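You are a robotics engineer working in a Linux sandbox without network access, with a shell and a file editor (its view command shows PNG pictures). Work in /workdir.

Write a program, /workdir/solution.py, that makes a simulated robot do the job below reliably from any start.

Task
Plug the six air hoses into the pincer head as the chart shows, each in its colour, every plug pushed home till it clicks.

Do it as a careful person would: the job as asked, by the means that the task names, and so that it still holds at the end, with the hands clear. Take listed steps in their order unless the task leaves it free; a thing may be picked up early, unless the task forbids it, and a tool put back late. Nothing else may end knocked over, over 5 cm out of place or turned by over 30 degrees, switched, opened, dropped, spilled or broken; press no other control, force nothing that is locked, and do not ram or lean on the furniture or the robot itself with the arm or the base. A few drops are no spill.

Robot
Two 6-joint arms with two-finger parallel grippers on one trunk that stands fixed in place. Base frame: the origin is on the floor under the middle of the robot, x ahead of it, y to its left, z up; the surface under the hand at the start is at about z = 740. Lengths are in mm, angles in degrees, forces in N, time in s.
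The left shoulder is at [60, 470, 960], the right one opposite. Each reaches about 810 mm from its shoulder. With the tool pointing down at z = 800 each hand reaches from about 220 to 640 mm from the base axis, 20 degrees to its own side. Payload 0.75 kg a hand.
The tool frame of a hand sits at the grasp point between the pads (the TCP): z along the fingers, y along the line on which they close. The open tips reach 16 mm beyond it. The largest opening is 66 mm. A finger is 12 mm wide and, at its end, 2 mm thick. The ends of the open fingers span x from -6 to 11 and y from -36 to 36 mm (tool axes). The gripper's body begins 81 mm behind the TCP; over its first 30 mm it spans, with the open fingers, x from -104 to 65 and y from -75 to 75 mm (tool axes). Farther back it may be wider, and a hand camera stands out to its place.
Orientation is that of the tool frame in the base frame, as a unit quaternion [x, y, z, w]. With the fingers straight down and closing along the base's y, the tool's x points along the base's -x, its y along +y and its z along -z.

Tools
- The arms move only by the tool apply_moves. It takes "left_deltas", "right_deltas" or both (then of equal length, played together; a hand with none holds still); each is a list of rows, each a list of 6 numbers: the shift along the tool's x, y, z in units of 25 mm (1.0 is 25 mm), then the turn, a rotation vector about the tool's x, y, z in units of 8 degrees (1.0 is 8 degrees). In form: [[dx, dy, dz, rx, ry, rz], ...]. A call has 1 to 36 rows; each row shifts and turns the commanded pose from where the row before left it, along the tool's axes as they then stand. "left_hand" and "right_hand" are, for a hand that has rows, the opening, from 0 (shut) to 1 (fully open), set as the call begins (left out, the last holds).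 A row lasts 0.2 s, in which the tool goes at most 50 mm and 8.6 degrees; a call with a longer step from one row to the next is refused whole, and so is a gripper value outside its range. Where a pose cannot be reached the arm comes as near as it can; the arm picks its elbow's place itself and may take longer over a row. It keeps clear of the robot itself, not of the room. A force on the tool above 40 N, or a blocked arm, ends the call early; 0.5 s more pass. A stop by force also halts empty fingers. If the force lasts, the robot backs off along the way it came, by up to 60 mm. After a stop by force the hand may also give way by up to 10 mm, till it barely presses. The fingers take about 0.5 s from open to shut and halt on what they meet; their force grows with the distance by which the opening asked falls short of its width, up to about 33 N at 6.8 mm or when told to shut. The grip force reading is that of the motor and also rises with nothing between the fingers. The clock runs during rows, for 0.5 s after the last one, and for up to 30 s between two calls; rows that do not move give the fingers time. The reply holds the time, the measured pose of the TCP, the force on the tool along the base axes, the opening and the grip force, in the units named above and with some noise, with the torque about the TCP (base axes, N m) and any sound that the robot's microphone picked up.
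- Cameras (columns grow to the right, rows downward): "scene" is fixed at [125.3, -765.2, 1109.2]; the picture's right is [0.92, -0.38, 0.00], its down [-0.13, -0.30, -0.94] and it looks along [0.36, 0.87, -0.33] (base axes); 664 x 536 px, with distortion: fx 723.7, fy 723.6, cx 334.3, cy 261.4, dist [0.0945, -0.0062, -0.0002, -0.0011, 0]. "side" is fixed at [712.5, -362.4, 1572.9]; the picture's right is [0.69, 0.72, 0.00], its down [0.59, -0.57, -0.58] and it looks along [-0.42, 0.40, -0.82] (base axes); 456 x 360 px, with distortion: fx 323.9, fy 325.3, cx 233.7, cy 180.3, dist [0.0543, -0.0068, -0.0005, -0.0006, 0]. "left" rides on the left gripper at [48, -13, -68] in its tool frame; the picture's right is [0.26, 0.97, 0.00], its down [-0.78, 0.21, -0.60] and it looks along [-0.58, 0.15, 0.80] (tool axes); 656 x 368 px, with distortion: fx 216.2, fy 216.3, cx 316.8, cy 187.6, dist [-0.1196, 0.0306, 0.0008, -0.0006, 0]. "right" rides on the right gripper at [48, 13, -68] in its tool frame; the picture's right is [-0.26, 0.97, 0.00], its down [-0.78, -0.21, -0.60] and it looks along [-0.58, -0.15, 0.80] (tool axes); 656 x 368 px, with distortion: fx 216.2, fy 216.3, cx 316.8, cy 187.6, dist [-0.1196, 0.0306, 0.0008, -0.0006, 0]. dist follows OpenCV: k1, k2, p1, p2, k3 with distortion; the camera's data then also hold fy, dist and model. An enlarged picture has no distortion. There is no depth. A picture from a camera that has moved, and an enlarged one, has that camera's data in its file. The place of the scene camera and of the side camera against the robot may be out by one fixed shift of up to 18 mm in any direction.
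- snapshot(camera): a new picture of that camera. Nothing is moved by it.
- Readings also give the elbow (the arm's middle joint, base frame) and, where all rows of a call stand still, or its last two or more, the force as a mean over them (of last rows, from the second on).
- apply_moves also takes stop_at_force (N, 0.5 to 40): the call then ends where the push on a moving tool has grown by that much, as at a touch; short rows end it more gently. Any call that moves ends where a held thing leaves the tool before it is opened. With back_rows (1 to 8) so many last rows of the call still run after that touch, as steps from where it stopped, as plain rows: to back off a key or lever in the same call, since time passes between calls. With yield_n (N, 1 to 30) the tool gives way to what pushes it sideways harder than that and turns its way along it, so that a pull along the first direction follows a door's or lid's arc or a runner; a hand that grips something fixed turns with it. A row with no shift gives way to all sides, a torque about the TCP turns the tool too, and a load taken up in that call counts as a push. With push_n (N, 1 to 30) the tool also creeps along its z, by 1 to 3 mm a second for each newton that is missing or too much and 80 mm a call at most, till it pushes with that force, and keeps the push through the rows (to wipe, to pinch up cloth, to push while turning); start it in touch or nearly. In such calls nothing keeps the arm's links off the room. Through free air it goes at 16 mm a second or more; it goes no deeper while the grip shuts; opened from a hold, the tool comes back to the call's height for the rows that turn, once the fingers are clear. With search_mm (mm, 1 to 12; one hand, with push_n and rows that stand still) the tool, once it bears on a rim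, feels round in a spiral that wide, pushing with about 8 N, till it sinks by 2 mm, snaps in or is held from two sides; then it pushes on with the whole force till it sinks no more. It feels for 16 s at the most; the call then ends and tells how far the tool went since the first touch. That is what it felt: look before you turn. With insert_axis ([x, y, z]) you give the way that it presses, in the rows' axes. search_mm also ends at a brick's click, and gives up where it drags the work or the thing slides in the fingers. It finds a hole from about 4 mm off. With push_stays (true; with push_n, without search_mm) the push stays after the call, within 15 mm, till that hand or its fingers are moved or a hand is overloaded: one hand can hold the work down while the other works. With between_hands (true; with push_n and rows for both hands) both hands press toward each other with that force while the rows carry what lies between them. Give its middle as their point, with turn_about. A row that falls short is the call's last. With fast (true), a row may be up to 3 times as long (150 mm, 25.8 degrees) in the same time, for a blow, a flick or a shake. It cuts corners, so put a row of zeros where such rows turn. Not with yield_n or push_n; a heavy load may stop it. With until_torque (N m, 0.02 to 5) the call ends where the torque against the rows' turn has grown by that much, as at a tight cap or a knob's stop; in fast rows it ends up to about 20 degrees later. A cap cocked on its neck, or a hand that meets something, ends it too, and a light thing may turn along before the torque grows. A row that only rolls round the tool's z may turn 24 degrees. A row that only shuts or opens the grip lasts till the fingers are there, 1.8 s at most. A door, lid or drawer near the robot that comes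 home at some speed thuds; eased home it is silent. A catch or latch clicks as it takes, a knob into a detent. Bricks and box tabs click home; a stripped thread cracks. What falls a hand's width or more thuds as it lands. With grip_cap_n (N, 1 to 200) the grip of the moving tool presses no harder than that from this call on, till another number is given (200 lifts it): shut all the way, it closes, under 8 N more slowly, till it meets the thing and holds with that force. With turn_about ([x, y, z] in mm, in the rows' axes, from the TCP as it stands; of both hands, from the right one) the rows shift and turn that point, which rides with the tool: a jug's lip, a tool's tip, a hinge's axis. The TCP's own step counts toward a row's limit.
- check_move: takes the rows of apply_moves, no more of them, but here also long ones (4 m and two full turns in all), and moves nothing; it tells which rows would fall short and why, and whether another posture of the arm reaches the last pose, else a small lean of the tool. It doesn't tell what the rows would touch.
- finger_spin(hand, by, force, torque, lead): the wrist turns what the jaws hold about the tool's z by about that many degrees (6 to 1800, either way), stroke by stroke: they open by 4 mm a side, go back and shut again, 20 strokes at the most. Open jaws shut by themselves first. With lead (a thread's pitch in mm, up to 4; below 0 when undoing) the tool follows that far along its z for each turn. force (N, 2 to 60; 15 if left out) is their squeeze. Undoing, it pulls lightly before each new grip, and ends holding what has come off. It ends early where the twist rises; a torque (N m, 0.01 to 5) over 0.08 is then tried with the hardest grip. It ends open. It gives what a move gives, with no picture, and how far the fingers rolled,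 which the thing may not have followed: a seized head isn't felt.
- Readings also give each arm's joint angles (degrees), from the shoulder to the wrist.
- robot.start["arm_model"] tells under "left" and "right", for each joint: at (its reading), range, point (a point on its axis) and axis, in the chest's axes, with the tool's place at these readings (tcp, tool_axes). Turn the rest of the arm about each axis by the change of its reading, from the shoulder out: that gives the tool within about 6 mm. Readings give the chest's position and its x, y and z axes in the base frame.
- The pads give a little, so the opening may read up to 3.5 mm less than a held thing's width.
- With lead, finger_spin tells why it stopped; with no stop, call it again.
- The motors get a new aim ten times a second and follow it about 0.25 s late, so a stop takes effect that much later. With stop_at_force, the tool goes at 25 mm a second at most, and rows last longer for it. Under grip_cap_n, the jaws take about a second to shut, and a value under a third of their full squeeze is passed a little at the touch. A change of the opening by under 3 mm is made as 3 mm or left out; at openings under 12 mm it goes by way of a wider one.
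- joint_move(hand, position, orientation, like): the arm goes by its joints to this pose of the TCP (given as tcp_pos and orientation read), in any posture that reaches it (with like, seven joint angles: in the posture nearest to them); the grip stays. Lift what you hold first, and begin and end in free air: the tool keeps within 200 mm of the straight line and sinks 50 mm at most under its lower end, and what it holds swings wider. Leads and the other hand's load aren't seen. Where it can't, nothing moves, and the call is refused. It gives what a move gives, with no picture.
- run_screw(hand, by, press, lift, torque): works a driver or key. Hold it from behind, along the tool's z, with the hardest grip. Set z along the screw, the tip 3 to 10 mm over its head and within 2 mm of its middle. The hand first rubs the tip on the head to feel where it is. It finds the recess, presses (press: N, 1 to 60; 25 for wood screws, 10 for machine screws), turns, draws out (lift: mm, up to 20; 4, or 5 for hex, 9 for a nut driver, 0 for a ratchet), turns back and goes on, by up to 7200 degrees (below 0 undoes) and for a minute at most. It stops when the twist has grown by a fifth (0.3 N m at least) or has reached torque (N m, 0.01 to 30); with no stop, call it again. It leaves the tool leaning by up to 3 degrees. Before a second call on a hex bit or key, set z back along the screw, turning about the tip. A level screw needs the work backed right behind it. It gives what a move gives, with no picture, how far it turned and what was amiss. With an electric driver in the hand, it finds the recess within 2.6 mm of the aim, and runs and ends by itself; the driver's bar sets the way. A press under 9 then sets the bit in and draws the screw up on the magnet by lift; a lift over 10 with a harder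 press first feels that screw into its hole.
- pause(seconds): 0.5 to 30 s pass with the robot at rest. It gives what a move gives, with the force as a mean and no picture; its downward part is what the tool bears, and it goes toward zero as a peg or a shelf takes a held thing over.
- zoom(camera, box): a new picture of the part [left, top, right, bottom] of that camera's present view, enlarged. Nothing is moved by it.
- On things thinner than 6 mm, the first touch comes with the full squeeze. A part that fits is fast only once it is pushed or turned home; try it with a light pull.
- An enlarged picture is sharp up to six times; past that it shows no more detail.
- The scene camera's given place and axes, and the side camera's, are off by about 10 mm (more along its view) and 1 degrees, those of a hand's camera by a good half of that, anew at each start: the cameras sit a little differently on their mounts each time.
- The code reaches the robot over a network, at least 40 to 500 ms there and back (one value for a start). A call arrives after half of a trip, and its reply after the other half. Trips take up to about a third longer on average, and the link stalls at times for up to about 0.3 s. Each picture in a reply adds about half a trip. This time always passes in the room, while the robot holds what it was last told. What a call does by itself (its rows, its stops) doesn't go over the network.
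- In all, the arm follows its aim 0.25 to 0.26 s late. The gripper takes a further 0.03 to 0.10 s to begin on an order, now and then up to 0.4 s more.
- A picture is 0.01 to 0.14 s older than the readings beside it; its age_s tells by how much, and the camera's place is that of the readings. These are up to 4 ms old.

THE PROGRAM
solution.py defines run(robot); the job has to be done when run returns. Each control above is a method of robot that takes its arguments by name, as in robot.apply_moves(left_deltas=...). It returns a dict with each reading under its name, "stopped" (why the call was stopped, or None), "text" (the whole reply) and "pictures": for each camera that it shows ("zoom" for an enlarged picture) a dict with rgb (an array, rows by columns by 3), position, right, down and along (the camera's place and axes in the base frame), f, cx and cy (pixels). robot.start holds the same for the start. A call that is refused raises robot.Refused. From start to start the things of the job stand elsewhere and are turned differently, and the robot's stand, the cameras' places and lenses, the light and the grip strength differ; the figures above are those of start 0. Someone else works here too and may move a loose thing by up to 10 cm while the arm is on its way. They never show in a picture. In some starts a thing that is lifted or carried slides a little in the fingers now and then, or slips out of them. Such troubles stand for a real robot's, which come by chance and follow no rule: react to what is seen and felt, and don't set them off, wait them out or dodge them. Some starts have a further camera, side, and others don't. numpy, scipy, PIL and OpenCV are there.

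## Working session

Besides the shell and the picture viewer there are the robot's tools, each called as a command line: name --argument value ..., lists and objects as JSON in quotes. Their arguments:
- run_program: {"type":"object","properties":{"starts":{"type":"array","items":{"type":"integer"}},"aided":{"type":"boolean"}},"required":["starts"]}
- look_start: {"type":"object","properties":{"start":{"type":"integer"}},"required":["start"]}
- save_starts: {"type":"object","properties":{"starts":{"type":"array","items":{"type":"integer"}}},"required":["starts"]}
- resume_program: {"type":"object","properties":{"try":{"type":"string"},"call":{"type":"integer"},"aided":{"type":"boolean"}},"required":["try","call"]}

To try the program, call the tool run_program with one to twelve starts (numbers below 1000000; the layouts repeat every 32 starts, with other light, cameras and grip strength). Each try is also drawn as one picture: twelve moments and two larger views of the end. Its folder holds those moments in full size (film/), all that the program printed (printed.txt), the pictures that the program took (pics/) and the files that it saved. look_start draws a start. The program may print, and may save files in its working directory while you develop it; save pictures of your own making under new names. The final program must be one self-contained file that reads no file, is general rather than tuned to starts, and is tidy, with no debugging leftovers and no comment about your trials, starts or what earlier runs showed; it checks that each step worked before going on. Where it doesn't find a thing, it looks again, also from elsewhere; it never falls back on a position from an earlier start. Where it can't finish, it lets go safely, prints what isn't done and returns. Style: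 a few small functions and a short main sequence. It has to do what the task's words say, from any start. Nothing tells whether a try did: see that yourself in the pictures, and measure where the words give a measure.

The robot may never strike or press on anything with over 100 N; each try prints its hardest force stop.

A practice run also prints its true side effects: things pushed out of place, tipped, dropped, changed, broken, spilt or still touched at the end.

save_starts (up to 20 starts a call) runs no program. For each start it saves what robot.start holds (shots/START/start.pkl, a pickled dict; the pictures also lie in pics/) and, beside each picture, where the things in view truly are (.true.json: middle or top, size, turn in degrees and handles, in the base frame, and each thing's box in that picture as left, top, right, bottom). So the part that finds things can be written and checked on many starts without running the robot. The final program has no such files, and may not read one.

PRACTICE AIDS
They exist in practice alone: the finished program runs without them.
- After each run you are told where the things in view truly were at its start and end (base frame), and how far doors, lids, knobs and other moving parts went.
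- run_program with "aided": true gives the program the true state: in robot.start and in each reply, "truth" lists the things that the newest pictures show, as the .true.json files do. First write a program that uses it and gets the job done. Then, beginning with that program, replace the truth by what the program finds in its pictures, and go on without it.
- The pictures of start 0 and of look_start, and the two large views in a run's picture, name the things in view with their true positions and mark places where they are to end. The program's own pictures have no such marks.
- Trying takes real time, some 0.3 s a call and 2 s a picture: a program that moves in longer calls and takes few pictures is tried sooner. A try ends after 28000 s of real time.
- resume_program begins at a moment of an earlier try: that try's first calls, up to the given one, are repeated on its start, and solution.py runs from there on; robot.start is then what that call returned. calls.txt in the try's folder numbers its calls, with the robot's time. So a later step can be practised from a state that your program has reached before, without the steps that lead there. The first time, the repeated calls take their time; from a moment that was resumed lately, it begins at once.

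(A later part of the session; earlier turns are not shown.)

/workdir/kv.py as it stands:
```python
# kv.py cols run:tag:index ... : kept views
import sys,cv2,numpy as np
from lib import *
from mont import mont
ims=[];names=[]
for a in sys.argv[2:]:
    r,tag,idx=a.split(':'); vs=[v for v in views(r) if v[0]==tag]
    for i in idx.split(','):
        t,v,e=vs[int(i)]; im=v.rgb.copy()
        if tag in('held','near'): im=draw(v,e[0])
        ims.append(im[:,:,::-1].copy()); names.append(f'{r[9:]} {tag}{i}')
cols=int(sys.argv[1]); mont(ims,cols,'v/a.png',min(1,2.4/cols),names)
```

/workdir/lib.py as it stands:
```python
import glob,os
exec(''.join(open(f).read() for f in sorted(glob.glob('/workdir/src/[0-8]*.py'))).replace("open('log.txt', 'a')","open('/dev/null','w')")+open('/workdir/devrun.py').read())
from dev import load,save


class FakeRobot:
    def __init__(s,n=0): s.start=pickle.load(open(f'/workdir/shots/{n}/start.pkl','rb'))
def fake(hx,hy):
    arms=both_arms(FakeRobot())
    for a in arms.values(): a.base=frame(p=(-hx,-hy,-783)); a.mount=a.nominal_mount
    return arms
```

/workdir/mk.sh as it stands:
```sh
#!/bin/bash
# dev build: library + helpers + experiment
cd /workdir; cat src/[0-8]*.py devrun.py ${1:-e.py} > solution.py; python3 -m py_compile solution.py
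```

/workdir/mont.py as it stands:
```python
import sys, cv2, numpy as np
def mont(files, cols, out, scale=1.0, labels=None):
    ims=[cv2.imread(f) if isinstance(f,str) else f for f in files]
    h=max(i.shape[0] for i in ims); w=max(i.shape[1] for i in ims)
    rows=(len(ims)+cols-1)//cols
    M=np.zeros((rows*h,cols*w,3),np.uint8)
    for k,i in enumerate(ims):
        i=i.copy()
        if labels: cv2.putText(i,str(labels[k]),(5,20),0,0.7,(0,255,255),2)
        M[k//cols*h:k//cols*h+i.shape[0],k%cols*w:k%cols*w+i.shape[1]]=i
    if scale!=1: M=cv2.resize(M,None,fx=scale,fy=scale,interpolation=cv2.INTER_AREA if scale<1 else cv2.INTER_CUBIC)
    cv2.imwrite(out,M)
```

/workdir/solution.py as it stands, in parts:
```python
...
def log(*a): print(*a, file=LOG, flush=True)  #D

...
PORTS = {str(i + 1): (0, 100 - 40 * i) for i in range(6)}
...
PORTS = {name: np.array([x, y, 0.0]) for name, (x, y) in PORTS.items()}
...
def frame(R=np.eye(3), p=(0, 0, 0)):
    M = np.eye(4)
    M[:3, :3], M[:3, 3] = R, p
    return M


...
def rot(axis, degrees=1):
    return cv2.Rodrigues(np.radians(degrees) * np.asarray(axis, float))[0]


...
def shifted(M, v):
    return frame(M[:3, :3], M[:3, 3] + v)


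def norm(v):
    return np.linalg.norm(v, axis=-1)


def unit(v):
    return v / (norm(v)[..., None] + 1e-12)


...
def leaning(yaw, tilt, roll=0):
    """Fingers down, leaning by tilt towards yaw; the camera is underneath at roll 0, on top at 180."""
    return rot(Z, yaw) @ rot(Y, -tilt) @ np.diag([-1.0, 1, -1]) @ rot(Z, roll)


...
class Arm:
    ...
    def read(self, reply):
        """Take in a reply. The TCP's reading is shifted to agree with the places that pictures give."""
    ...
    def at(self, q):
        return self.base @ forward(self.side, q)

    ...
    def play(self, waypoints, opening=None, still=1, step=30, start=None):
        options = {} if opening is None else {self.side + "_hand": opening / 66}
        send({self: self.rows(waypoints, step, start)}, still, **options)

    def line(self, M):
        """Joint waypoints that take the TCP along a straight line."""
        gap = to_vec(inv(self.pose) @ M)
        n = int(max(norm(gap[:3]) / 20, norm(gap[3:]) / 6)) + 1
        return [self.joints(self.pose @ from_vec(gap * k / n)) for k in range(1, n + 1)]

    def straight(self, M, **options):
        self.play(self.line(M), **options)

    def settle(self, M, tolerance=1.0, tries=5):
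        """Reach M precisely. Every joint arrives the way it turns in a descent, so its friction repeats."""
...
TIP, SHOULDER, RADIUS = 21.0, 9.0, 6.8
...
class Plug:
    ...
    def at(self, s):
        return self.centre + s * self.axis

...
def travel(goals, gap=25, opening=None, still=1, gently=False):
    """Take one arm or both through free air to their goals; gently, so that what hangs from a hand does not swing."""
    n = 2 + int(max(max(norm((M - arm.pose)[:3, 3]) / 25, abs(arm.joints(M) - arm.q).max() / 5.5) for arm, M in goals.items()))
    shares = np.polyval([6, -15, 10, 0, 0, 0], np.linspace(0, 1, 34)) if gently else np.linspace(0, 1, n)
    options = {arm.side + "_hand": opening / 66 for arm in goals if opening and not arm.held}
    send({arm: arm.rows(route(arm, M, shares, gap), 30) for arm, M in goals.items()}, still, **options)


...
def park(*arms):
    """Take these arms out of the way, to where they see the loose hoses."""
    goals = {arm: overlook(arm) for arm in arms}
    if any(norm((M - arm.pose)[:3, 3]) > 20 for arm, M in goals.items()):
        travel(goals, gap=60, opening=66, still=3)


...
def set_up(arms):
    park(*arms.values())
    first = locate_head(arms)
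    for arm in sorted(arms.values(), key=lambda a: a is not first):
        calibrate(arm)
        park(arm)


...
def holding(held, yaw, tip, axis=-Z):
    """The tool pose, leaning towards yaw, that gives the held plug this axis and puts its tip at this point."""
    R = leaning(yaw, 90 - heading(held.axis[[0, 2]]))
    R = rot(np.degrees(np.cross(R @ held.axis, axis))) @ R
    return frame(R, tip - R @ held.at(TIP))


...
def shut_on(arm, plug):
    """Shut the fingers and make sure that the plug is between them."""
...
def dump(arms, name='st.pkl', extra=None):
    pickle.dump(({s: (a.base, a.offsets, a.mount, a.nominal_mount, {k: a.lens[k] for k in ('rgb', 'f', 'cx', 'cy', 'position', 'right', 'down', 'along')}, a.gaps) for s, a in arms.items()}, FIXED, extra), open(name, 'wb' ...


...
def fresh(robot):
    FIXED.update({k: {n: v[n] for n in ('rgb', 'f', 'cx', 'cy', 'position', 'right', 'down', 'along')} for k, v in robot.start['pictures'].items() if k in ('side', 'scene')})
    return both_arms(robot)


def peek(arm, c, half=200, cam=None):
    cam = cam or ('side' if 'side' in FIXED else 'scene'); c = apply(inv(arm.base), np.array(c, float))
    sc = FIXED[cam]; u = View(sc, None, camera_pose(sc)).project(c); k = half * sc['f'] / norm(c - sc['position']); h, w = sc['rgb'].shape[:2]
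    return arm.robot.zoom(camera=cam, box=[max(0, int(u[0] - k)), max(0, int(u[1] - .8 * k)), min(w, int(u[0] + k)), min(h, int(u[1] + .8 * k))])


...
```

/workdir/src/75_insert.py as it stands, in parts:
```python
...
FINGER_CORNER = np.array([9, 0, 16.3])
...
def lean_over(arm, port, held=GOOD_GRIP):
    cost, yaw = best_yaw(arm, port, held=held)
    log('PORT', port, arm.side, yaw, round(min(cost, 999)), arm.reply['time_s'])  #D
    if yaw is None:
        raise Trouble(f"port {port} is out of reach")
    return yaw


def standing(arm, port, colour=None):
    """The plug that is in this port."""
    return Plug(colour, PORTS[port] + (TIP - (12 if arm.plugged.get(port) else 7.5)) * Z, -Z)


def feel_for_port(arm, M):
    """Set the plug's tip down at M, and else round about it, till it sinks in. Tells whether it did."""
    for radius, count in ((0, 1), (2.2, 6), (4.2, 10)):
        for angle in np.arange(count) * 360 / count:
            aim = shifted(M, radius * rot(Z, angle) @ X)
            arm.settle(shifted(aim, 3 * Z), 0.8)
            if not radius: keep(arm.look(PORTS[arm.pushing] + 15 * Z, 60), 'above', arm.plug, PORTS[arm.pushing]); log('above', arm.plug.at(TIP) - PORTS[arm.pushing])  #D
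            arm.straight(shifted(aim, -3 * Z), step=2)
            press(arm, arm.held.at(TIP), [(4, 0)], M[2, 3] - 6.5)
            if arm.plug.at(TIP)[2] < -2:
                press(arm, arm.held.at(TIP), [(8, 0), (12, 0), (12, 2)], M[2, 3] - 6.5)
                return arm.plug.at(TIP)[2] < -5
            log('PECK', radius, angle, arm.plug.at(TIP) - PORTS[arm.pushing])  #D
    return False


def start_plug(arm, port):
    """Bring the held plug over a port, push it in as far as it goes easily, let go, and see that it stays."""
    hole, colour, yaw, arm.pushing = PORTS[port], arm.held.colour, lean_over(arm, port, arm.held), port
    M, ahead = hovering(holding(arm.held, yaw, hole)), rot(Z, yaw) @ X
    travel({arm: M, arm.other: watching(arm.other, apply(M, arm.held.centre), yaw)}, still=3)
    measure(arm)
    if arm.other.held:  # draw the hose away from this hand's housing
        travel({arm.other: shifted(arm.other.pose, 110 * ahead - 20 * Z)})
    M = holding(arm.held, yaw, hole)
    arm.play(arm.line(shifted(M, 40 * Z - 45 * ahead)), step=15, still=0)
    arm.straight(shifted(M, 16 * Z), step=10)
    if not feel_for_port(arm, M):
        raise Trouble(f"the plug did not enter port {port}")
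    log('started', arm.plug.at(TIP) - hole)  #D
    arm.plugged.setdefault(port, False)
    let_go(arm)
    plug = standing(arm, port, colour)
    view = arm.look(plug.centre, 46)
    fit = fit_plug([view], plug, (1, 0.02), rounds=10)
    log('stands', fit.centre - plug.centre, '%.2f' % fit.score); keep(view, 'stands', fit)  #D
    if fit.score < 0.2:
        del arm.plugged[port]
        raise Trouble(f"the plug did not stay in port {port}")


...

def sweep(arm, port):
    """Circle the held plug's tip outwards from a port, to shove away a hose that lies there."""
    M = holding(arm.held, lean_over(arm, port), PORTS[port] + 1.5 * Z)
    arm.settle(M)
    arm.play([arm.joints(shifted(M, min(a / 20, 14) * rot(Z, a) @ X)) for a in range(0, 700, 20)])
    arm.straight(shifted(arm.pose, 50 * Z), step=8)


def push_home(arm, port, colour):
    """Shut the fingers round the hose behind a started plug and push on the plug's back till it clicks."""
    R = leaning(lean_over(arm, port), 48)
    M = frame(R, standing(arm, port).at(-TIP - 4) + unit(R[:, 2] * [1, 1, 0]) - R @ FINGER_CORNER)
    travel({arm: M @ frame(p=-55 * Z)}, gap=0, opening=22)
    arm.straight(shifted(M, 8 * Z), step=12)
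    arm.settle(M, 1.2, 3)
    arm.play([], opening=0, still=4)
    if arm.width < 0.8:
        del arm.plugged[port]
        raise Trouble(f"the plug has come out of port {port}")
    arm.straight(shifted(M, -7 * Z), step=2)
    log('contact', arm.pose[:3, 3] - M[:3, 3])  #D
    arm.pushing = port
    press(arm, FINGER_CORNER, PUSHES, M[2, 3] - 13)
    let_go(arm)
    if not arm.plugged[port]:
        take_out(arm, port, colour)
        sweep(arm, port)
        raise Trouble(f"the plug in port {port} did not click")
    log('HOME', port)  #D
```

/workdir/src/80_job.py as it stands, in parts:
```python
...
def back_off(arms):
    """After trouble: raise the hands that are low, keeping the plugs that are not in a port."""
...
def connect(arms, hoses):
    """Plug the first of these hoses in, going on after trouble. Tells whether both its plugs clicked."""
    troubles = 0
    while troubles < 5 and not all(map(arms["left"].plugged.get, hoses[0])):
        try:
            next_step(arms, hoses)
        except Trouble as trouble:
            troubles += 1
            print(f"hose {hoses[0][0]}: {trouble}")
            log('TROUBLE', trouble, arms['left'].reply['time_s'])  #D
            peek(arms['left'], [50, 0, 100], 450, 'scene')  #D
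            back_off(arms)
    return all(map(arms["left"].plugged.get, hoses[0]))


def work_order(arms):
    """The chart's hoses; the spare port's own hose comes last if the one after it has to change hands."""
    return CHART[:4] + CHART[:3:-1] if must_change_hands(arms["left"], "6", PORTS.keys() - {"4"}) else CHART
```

resume_program --try "039_start1" --call 360 --aided true

```text
start 1: the program crashed; ended at 1114 s after 58 calls; force stops 1, the hardest at 43 N; side effects: wh plug1a is still touched; wh red hose3 is still touched; picture: runs/042_start1/film.png
truly, at the start (base frame, mm): blue air hose middle [288.0, 377.0, 743.0]; blue hose plug middle [311.0, 278.0, 747.0], turned -154.0 degrees; blue hose plug middle [350.0, 297.0, 747.0], turned -154.0 degrees; red air hose middle [469.0, 446.0, 745.0]; red hose plug middle [456.0, 343.0, 747.0], turned -178.0 degrees; red hose plug middle [502.0, 353.0, 747.0], turned -160.0 degrees; red air hose middle [525.0, 412.0, 743.0]; red hose plug middle [544.0, 314.0, 747.0], turned -155.0 degrees; red hose plug middle [585.0, 330.0, 747.0], turned -158.0 degrees; red air hose middle [389.0, -232.0, 743.0]; red hose plug middle [362.0, -134.0, 747.0], turned -179.0 degrees; red hose plug middle [406.0, -132.0, 747.0], turned -178.0 degrees; blue air hose middle [494.0, -216.0, 743.0]; blue hose plug middle [449.0, -126.0, 747.0], turned -176.0 degrees; blue hose plug middle [491.0, -115.0, 747.0], turned 15.0 degrees; blue air hose middle [646.0, -199.0, 743.0]
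truly, at the end (base frame, mm): blue air hose middle [526.0, 24.0, 812.0]; blue hose plug middle [570.0, 100.0, 791.0], turned 92.0 degrees; blue hose plug middle [438.0, 40.0, 791.0], turned 141.0 degrees; red air hose middle [484.0, 121.0, 827.0]; red hose plug middle [505.0, 195.0, 791.0], turned 88.0 degrees; red hose plug middle [438.0, 160.0, 791.0], turned 20.0 degrees; red air hose middle [525.0, 412.0, 743.0]; red hose plug middle [544.0, 314.0, 747.0], turned 23.0 degrees; red hose plug middle [585.0, 330.0, 747.0], turned -157.0 degrees; red air hose middle [483.0, 153.0, 811.0]; red hose plug middle [505.0, 100.0, 791.0], turned 81.0 degrees; red hose plug middle [438.0, 120.0, 791.0], turned 24.0 degrees; blue air hose middle [494.0, -216.0, 743.0]; blue hose plug middle [449.0, -126.0, 747.0], turned -176.0 degrees; blue hose plug middle [491.0, -115.0, 747.0], turned 15.0 degrees; blue air hose middle [646.0, -199.0, 743.0]
True
Traceback (most recent call last):
  File "solution.py", line 1189, in run
    take_out(arm, 'LEFT red', 'red')
    ~~~~~~~~^^^^^^^^^^^^^^^^^^^^^^^^
  File "solution.py", line 998, in take_out
    shut_on(arm, plug)
    ~~~~~~~^^^^^^^^^^^
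  File "solution.py", line 747, in shut_on
    raise Trouble("the fingers missed the plug")
<run_path>.Trouble: the fingers missed the plug
```

```bash
cd /workdir && d=$(ls -d runs/* | tail -1); cat $d/log.txt | sed 's/ \+/ /g; s/ q \[.*\] w/ w/;s/ e \[[^]]*\]//; s/stops so.*//; s/\[ /[/g' | grep -v "^route" | awk '/^ press/{printf " <%s|%s>", $2, $6=="" ? "" : $NF; next} {printf "\n%s", $0}' | cut -c1-100 | grep -v "^ [lr] .* F \[[^]]*\] w [0-9.]* $" ; python3 kv.py 3 ${d#runs/}:port:0,1,2,3,4 ${d#runs/}:above:0
```

```text
PORT LEFT red left -70 5 973.1
shut [9. -0. 13.5] [7.4 -0. 6.7]
 l 984.8 p [65.5 98.7 29.4] F [-6.1 2.8 -2.8] w 12.2  <-6|0>
 l 989.1 p [66. 97.4 30.2] F [-4.7 3.3 -5.7] w 12.2  <-10|2>
 l 993.4 p [66.2 96.7 31.6] F [-2.7 2. -8. ] w 12.2  <-14|4>
 l 997.7 p [66.5 96.2 33.3] F [-3.2 3. -13.1] w 12.2  <-18|4>
 l 1002.0 p [77.7 89.2 60.1] F [1.1 -0.3 -1.8] w 12.5  <-22|4>
 l 1003.7 p [68.7 98.6 53.1] F [6.3 -1.6 -4.1] w 12.5  <0|0>
PORT LEFT red left -70 5 1005.6
PORT LEFT red left -70 5 1024.0
held [14.2 0.3 7.9] tip [35.1 0.6 6.1] ang -4.9 0.8 [0.12, 0.26, 0.4]
above [0.2 0.4 2.8]
 l 1049.0 p [64.2 103.3 31. ] F [-3.8 2. 8.3] w 12.5  <4|0>
 l 1050.7 p [64.2 103.3 31. ] F [-5.9 3. 6.3] w 12.5  <0|0>
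 l 1052.3 p [64.5 103.3 28.7] F [-6.9 3.8 15.6] w 12.5  <8|0>
 l 1054.0 p [65.1 103.1 28. ] F [-9.9 5.2 24.5] w 12.5  <12|0>
 l 1058.3 p [65.2 102.8 27.8] F [-6.5 4.3 22. ] w 12.5  <12|2>
 l 1060.0 p [64.6 103.5 29.2] F [-3. 2.2 8.3] w 12.5  <0|0>
started [0.7 -0. -5.2]
stands [-0.1 1. 2.1] 0.41
PORT LEFT red left -70 5 1074.4
contact [0.6 -1. -1.6]
 l 1090.3 p [65.7 99.1 52.5] F [-1. 1. 13.9] w 2.5  <8|0>
 l 1092.0 p [66.3 99.3 51.4] F [-1.9 0.4 20.1] w 2.5  <14|0>
 l 1093.7 p [65.1 100.2 47. ] F [-3.3 1.8 23.3] w 2.5 heard: snap  <19|0>
 l 1095.4 p [66.1 99.6 47.6] F [-3. 3. 9.2] w 2.5  <0|0>
HOME LEFT red
PORT LEFT red left -70 5 1099.2Traceback (most recent call last):
  File "/workdir/kv.py", line 9, in <module>
    t,v,e=vs[int(i)]; im=v.rgb.copy()
          ~~^^^^^^^^
IndexError: list index out of range
```

View /workdir/v/a.png

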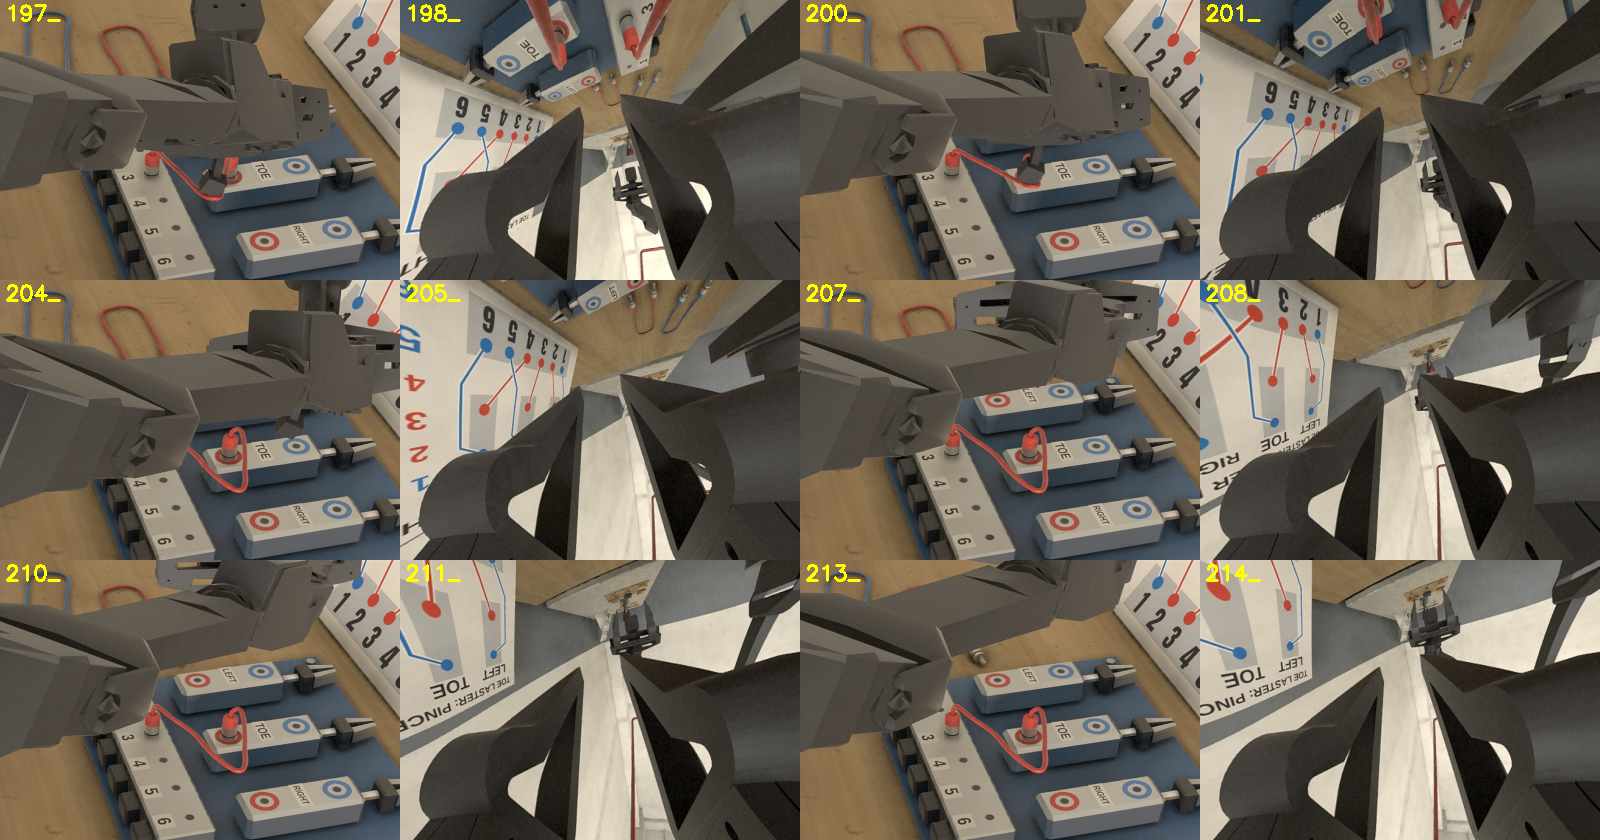

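```bash
cd /workdir; python3 kv.py 3 042_start1:port:0,1,2,3 042_start1:held:0,1 042_start1:above:0 042_start1:stands:0; tail -7 runs/042_start1/log.txt | sed 's/ \+/ /g; s/ q \[.*\] w/ w/; s/stops so.*//'; grep -A9 "left -70 5 1005.6" runs/042_start1/log.txt | sed 's/ \+/ /g; s/ q \[.*\] w/ w/; s/stops so.*//'
```

```text
HOME LEFT red
PORT LEFT red left -70 5 1099.2
route left 4 lift 29.0 0.0 29.0
 l 1102.1 p [ 48.6 141. 67.8] e [-2.8 3.1 6.3] F [-5. 0.1 2. ] w 32.5 
 l 1105.0 p [ 63.6 110.2 33.5] e [ 1.8 1. -0.5] F [-4.2 2.4 2.6] w 32.5 
 l 1107.3 p [64.5 99.6 24.3] e [-0.9 0.2 -0.4] F [-5.3 2. 2.6] w 32.5 
 l 1114.0 p [66.7 99.6 25.1] e [2.2 0. 0.8] F [-4.7 3.2 3.9] w 14.5 
PORT LEFT red left -70 5 1005.6
 l 1008.5 p [68.7 99.2 49.2] e [ 3. 0.5 10.9] F [ 2.9 -0.9 1.8] w 12.5 
 l 1010.8 p [67.6 99.6 41. ] e [1.9 0.9 2.8] F [0.3 0.6 4.2] w 12.5 
 l 1013.0 p [65.1 98.8 39.4] e [-0.6 0.2 1.2] F [-1.3 0.6 5. ] w 12.5 
 l 1021.2 p [68. 86.6 31.8] e [-8.4 -3. -6.5] F [-6. 0.7 1.9] w 12.5 
 l 1024.0 p [65.6 89.1 69.1] e [ -2.4 2.5 -12.7] F [-1.6 0. -4.4] w 12.5 
PORT LEFT red left -70 5 1024.0
 l 1032.8 p [ 52.7 139.7 172.3] e [ 2.5 -1.2 5.5] F [ 4.7 -1.9 -2.4] w 12.5 
 r 1032.8 p [-68.4 43.5 257.1] e [ 3.4 -13.6 -7.5] F [ -5.5 -10. -2. ] w 65.5 
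 l 1034.7 p [ 52.5 139.9 172.4] e [ 2.3 -1.1 5.6] F [ 5. -1.6 -2.2] w 12.5 
```

View /workdir/v/a.png

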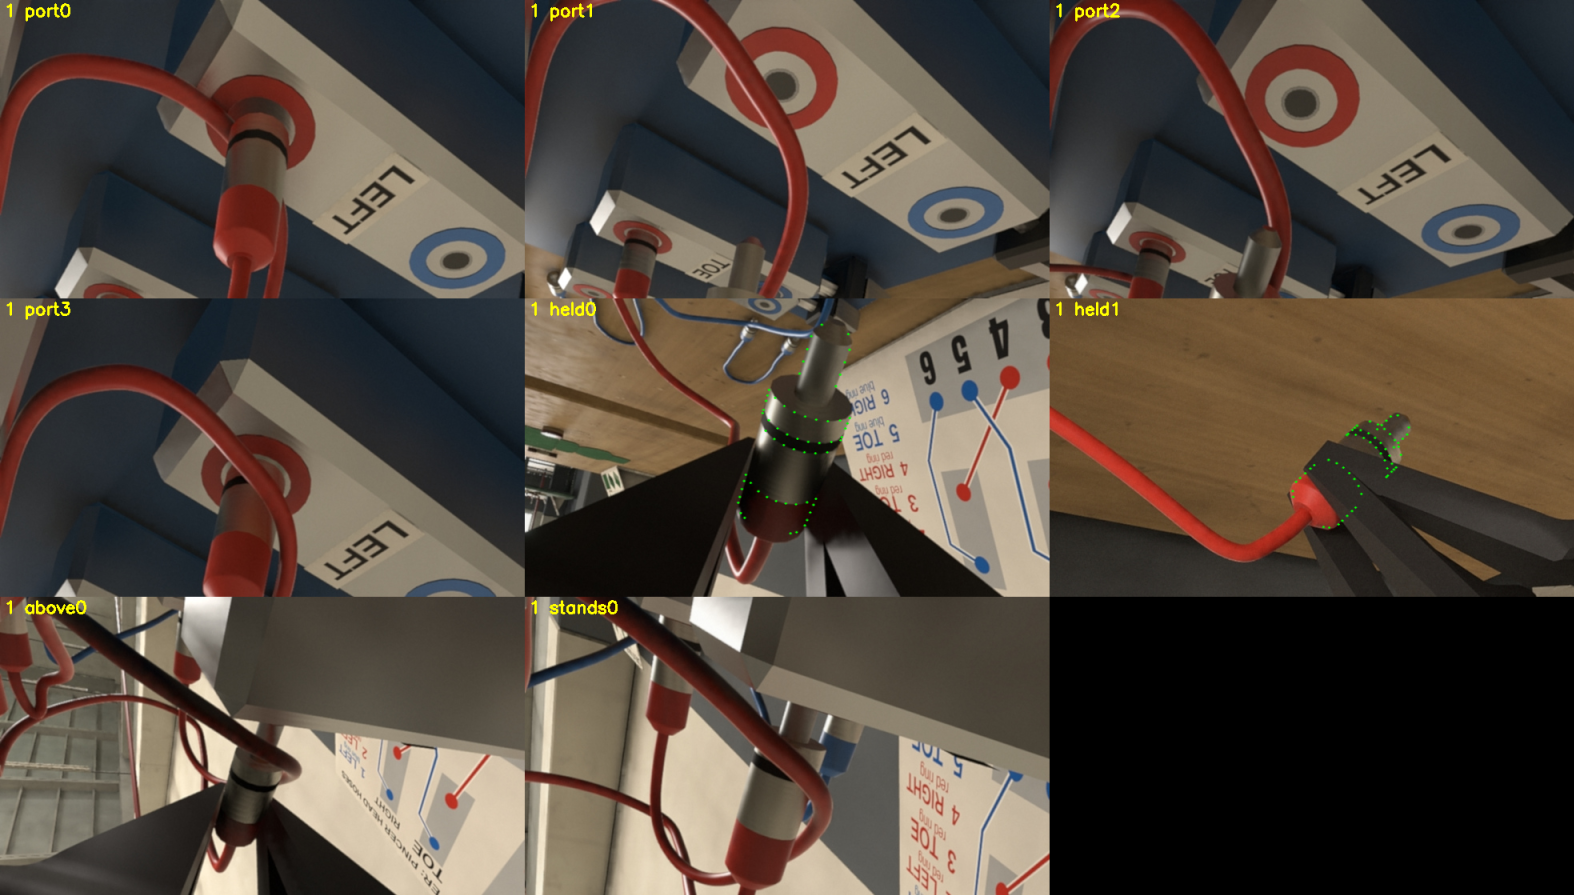

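```bash
cd /workdir && python3 - <<'E'
def sub(path, a, b):
    s=open(path).read(); assert s.count(a)==1, (path,a,s.count(a)); open(path,'w').write(s.replace(a,b))
f='src/75_insert.py'
sub(f,'''def feel_for_port(''','''def gap_towards(arm, port, direction):
    """How far from this port the next plug is in this direction."""
    others = (PORTS[name] - PORTS[port] for name in arm.plugged if name != port)
    return min((v @ direction for v in others if v @ direction > 0 and norm(np.cross(v, direction)) < 30), default=np.inf)


def feel_for_port(''')
sub(f,'''110 * ahead - 20 * Z''','''100 * ahead - 25 * Z''')
sub(f,'''    arm.play(arm.line(shifted(M, 40 * Z - 45 * ahead)), step=15, still=0)
    arm.straight(shifted(M, 16 * Z), step=10)
''','''    # Come in low and go a little too far: that pushes aside a hose that leans over the port.
    arm.straight(shifted(M, (14 if gap_towards(arm, port, -ahead) > 150 else 40) * Z - 45 * ahead), step=15)
    arm.straight(shifted(M, 14 * Z + min(20, gap_towards(arm, port, ahead) - 30) * ahead), step=10)
''')
sub(f,'''    del arm.plugged[port]
    shut_on(arm, plug)
''','''    try:
        shut_on(arm, plug)
    finally:
        if arm.width < 14.5:
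            del arm.plugged[port]
''')
s=open(f).read(); a=s.index('def sweep('); b=s.index('    arm.straight(shifted(M, 8 * Z), step=12)')
s=s[:a]+'''def sweep(arm, port):
    """Move the held plug's tip from a port to all four sides, to shove away a hose that lies there."""
    yaw = lean_over(arm, port)
    M = holding(arm.held, yaw, PORTS[port] + 3.5 * Z)
    for direction in (rot(Z, yaw + angle) @ X for angle in (180, 90, -90, 0)):
        arm.settle(M, 1.5, 3)
        arm.straight(shifted(M, min(22, gap_towards(arm, port, direction) - 26) * direction), step=6)
        arm.straight(shifted(arm.pose, 25 * Z), step=8)


def run_up(arm, port, M):
    """From where to come in to M: level if there is room, so as to push a leaning hose up rather than down."""
    back = -unit(M[:3, 2] * [1, 1, 0])
    room = gap_towards(arm, port, back) - 120 if norm((M - arm.pose)[:3, 3]) > 100 else 0
    starts = (shifted(M, distance * back + 8 * Z) for distance in (120, 80) if distance < room)
    return next((start for start in starts if arm.room(start) > 2), M @ frame(p=-55 * Z))


def push_home(arm, port, colour):
    """Shut the fingers round the hose behind a started plug and push on the plug's back till it clicks."""
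    R = leaning(lean_over(arm, port), 48)
    M = frame(R, standing(arm, port).at(-TIP - 4) + unit(R[:, 2] * [1, 1, 0]) - R @ FINGER_CORNER)
    travel({arm: run_up(arm, port, M)}, gap=0, opening=22)
'''+s[b:]
open(f,'w').write(s)
E
cat > e_full.py <<'E'


def run(robot):
    arms = fresh(robot)
    set_up(arms)
    dump(arms)
    hoses = work_order(arms)
    for i, hose in enumerate(hoses):
        log('HOSE', hose, arms['left'].reply['time_s'])
        done = connect(arms, hoses[i:])
        print(hose[0], done, end='; ')
        if not done: break
        for _ in range(3):
            try:
                park(*arms.values()); break
            except Trouble as t:
                log('TROUBLE park', t); back_off(arms)
        peek(arms['left'], [50, 0, 30], 170)
E
sed -i 's|            print(f"hose {hoses\[0\]\[0\]}: {trouble}")|            print(f"hose {hoses[0][0]}: {trouble}"[:60])|' src/80_job.py; ./mk.sh e_full.py; python3 -m pyflakes solution.py 2>/dev/null | head
```

```text
(no output)
```

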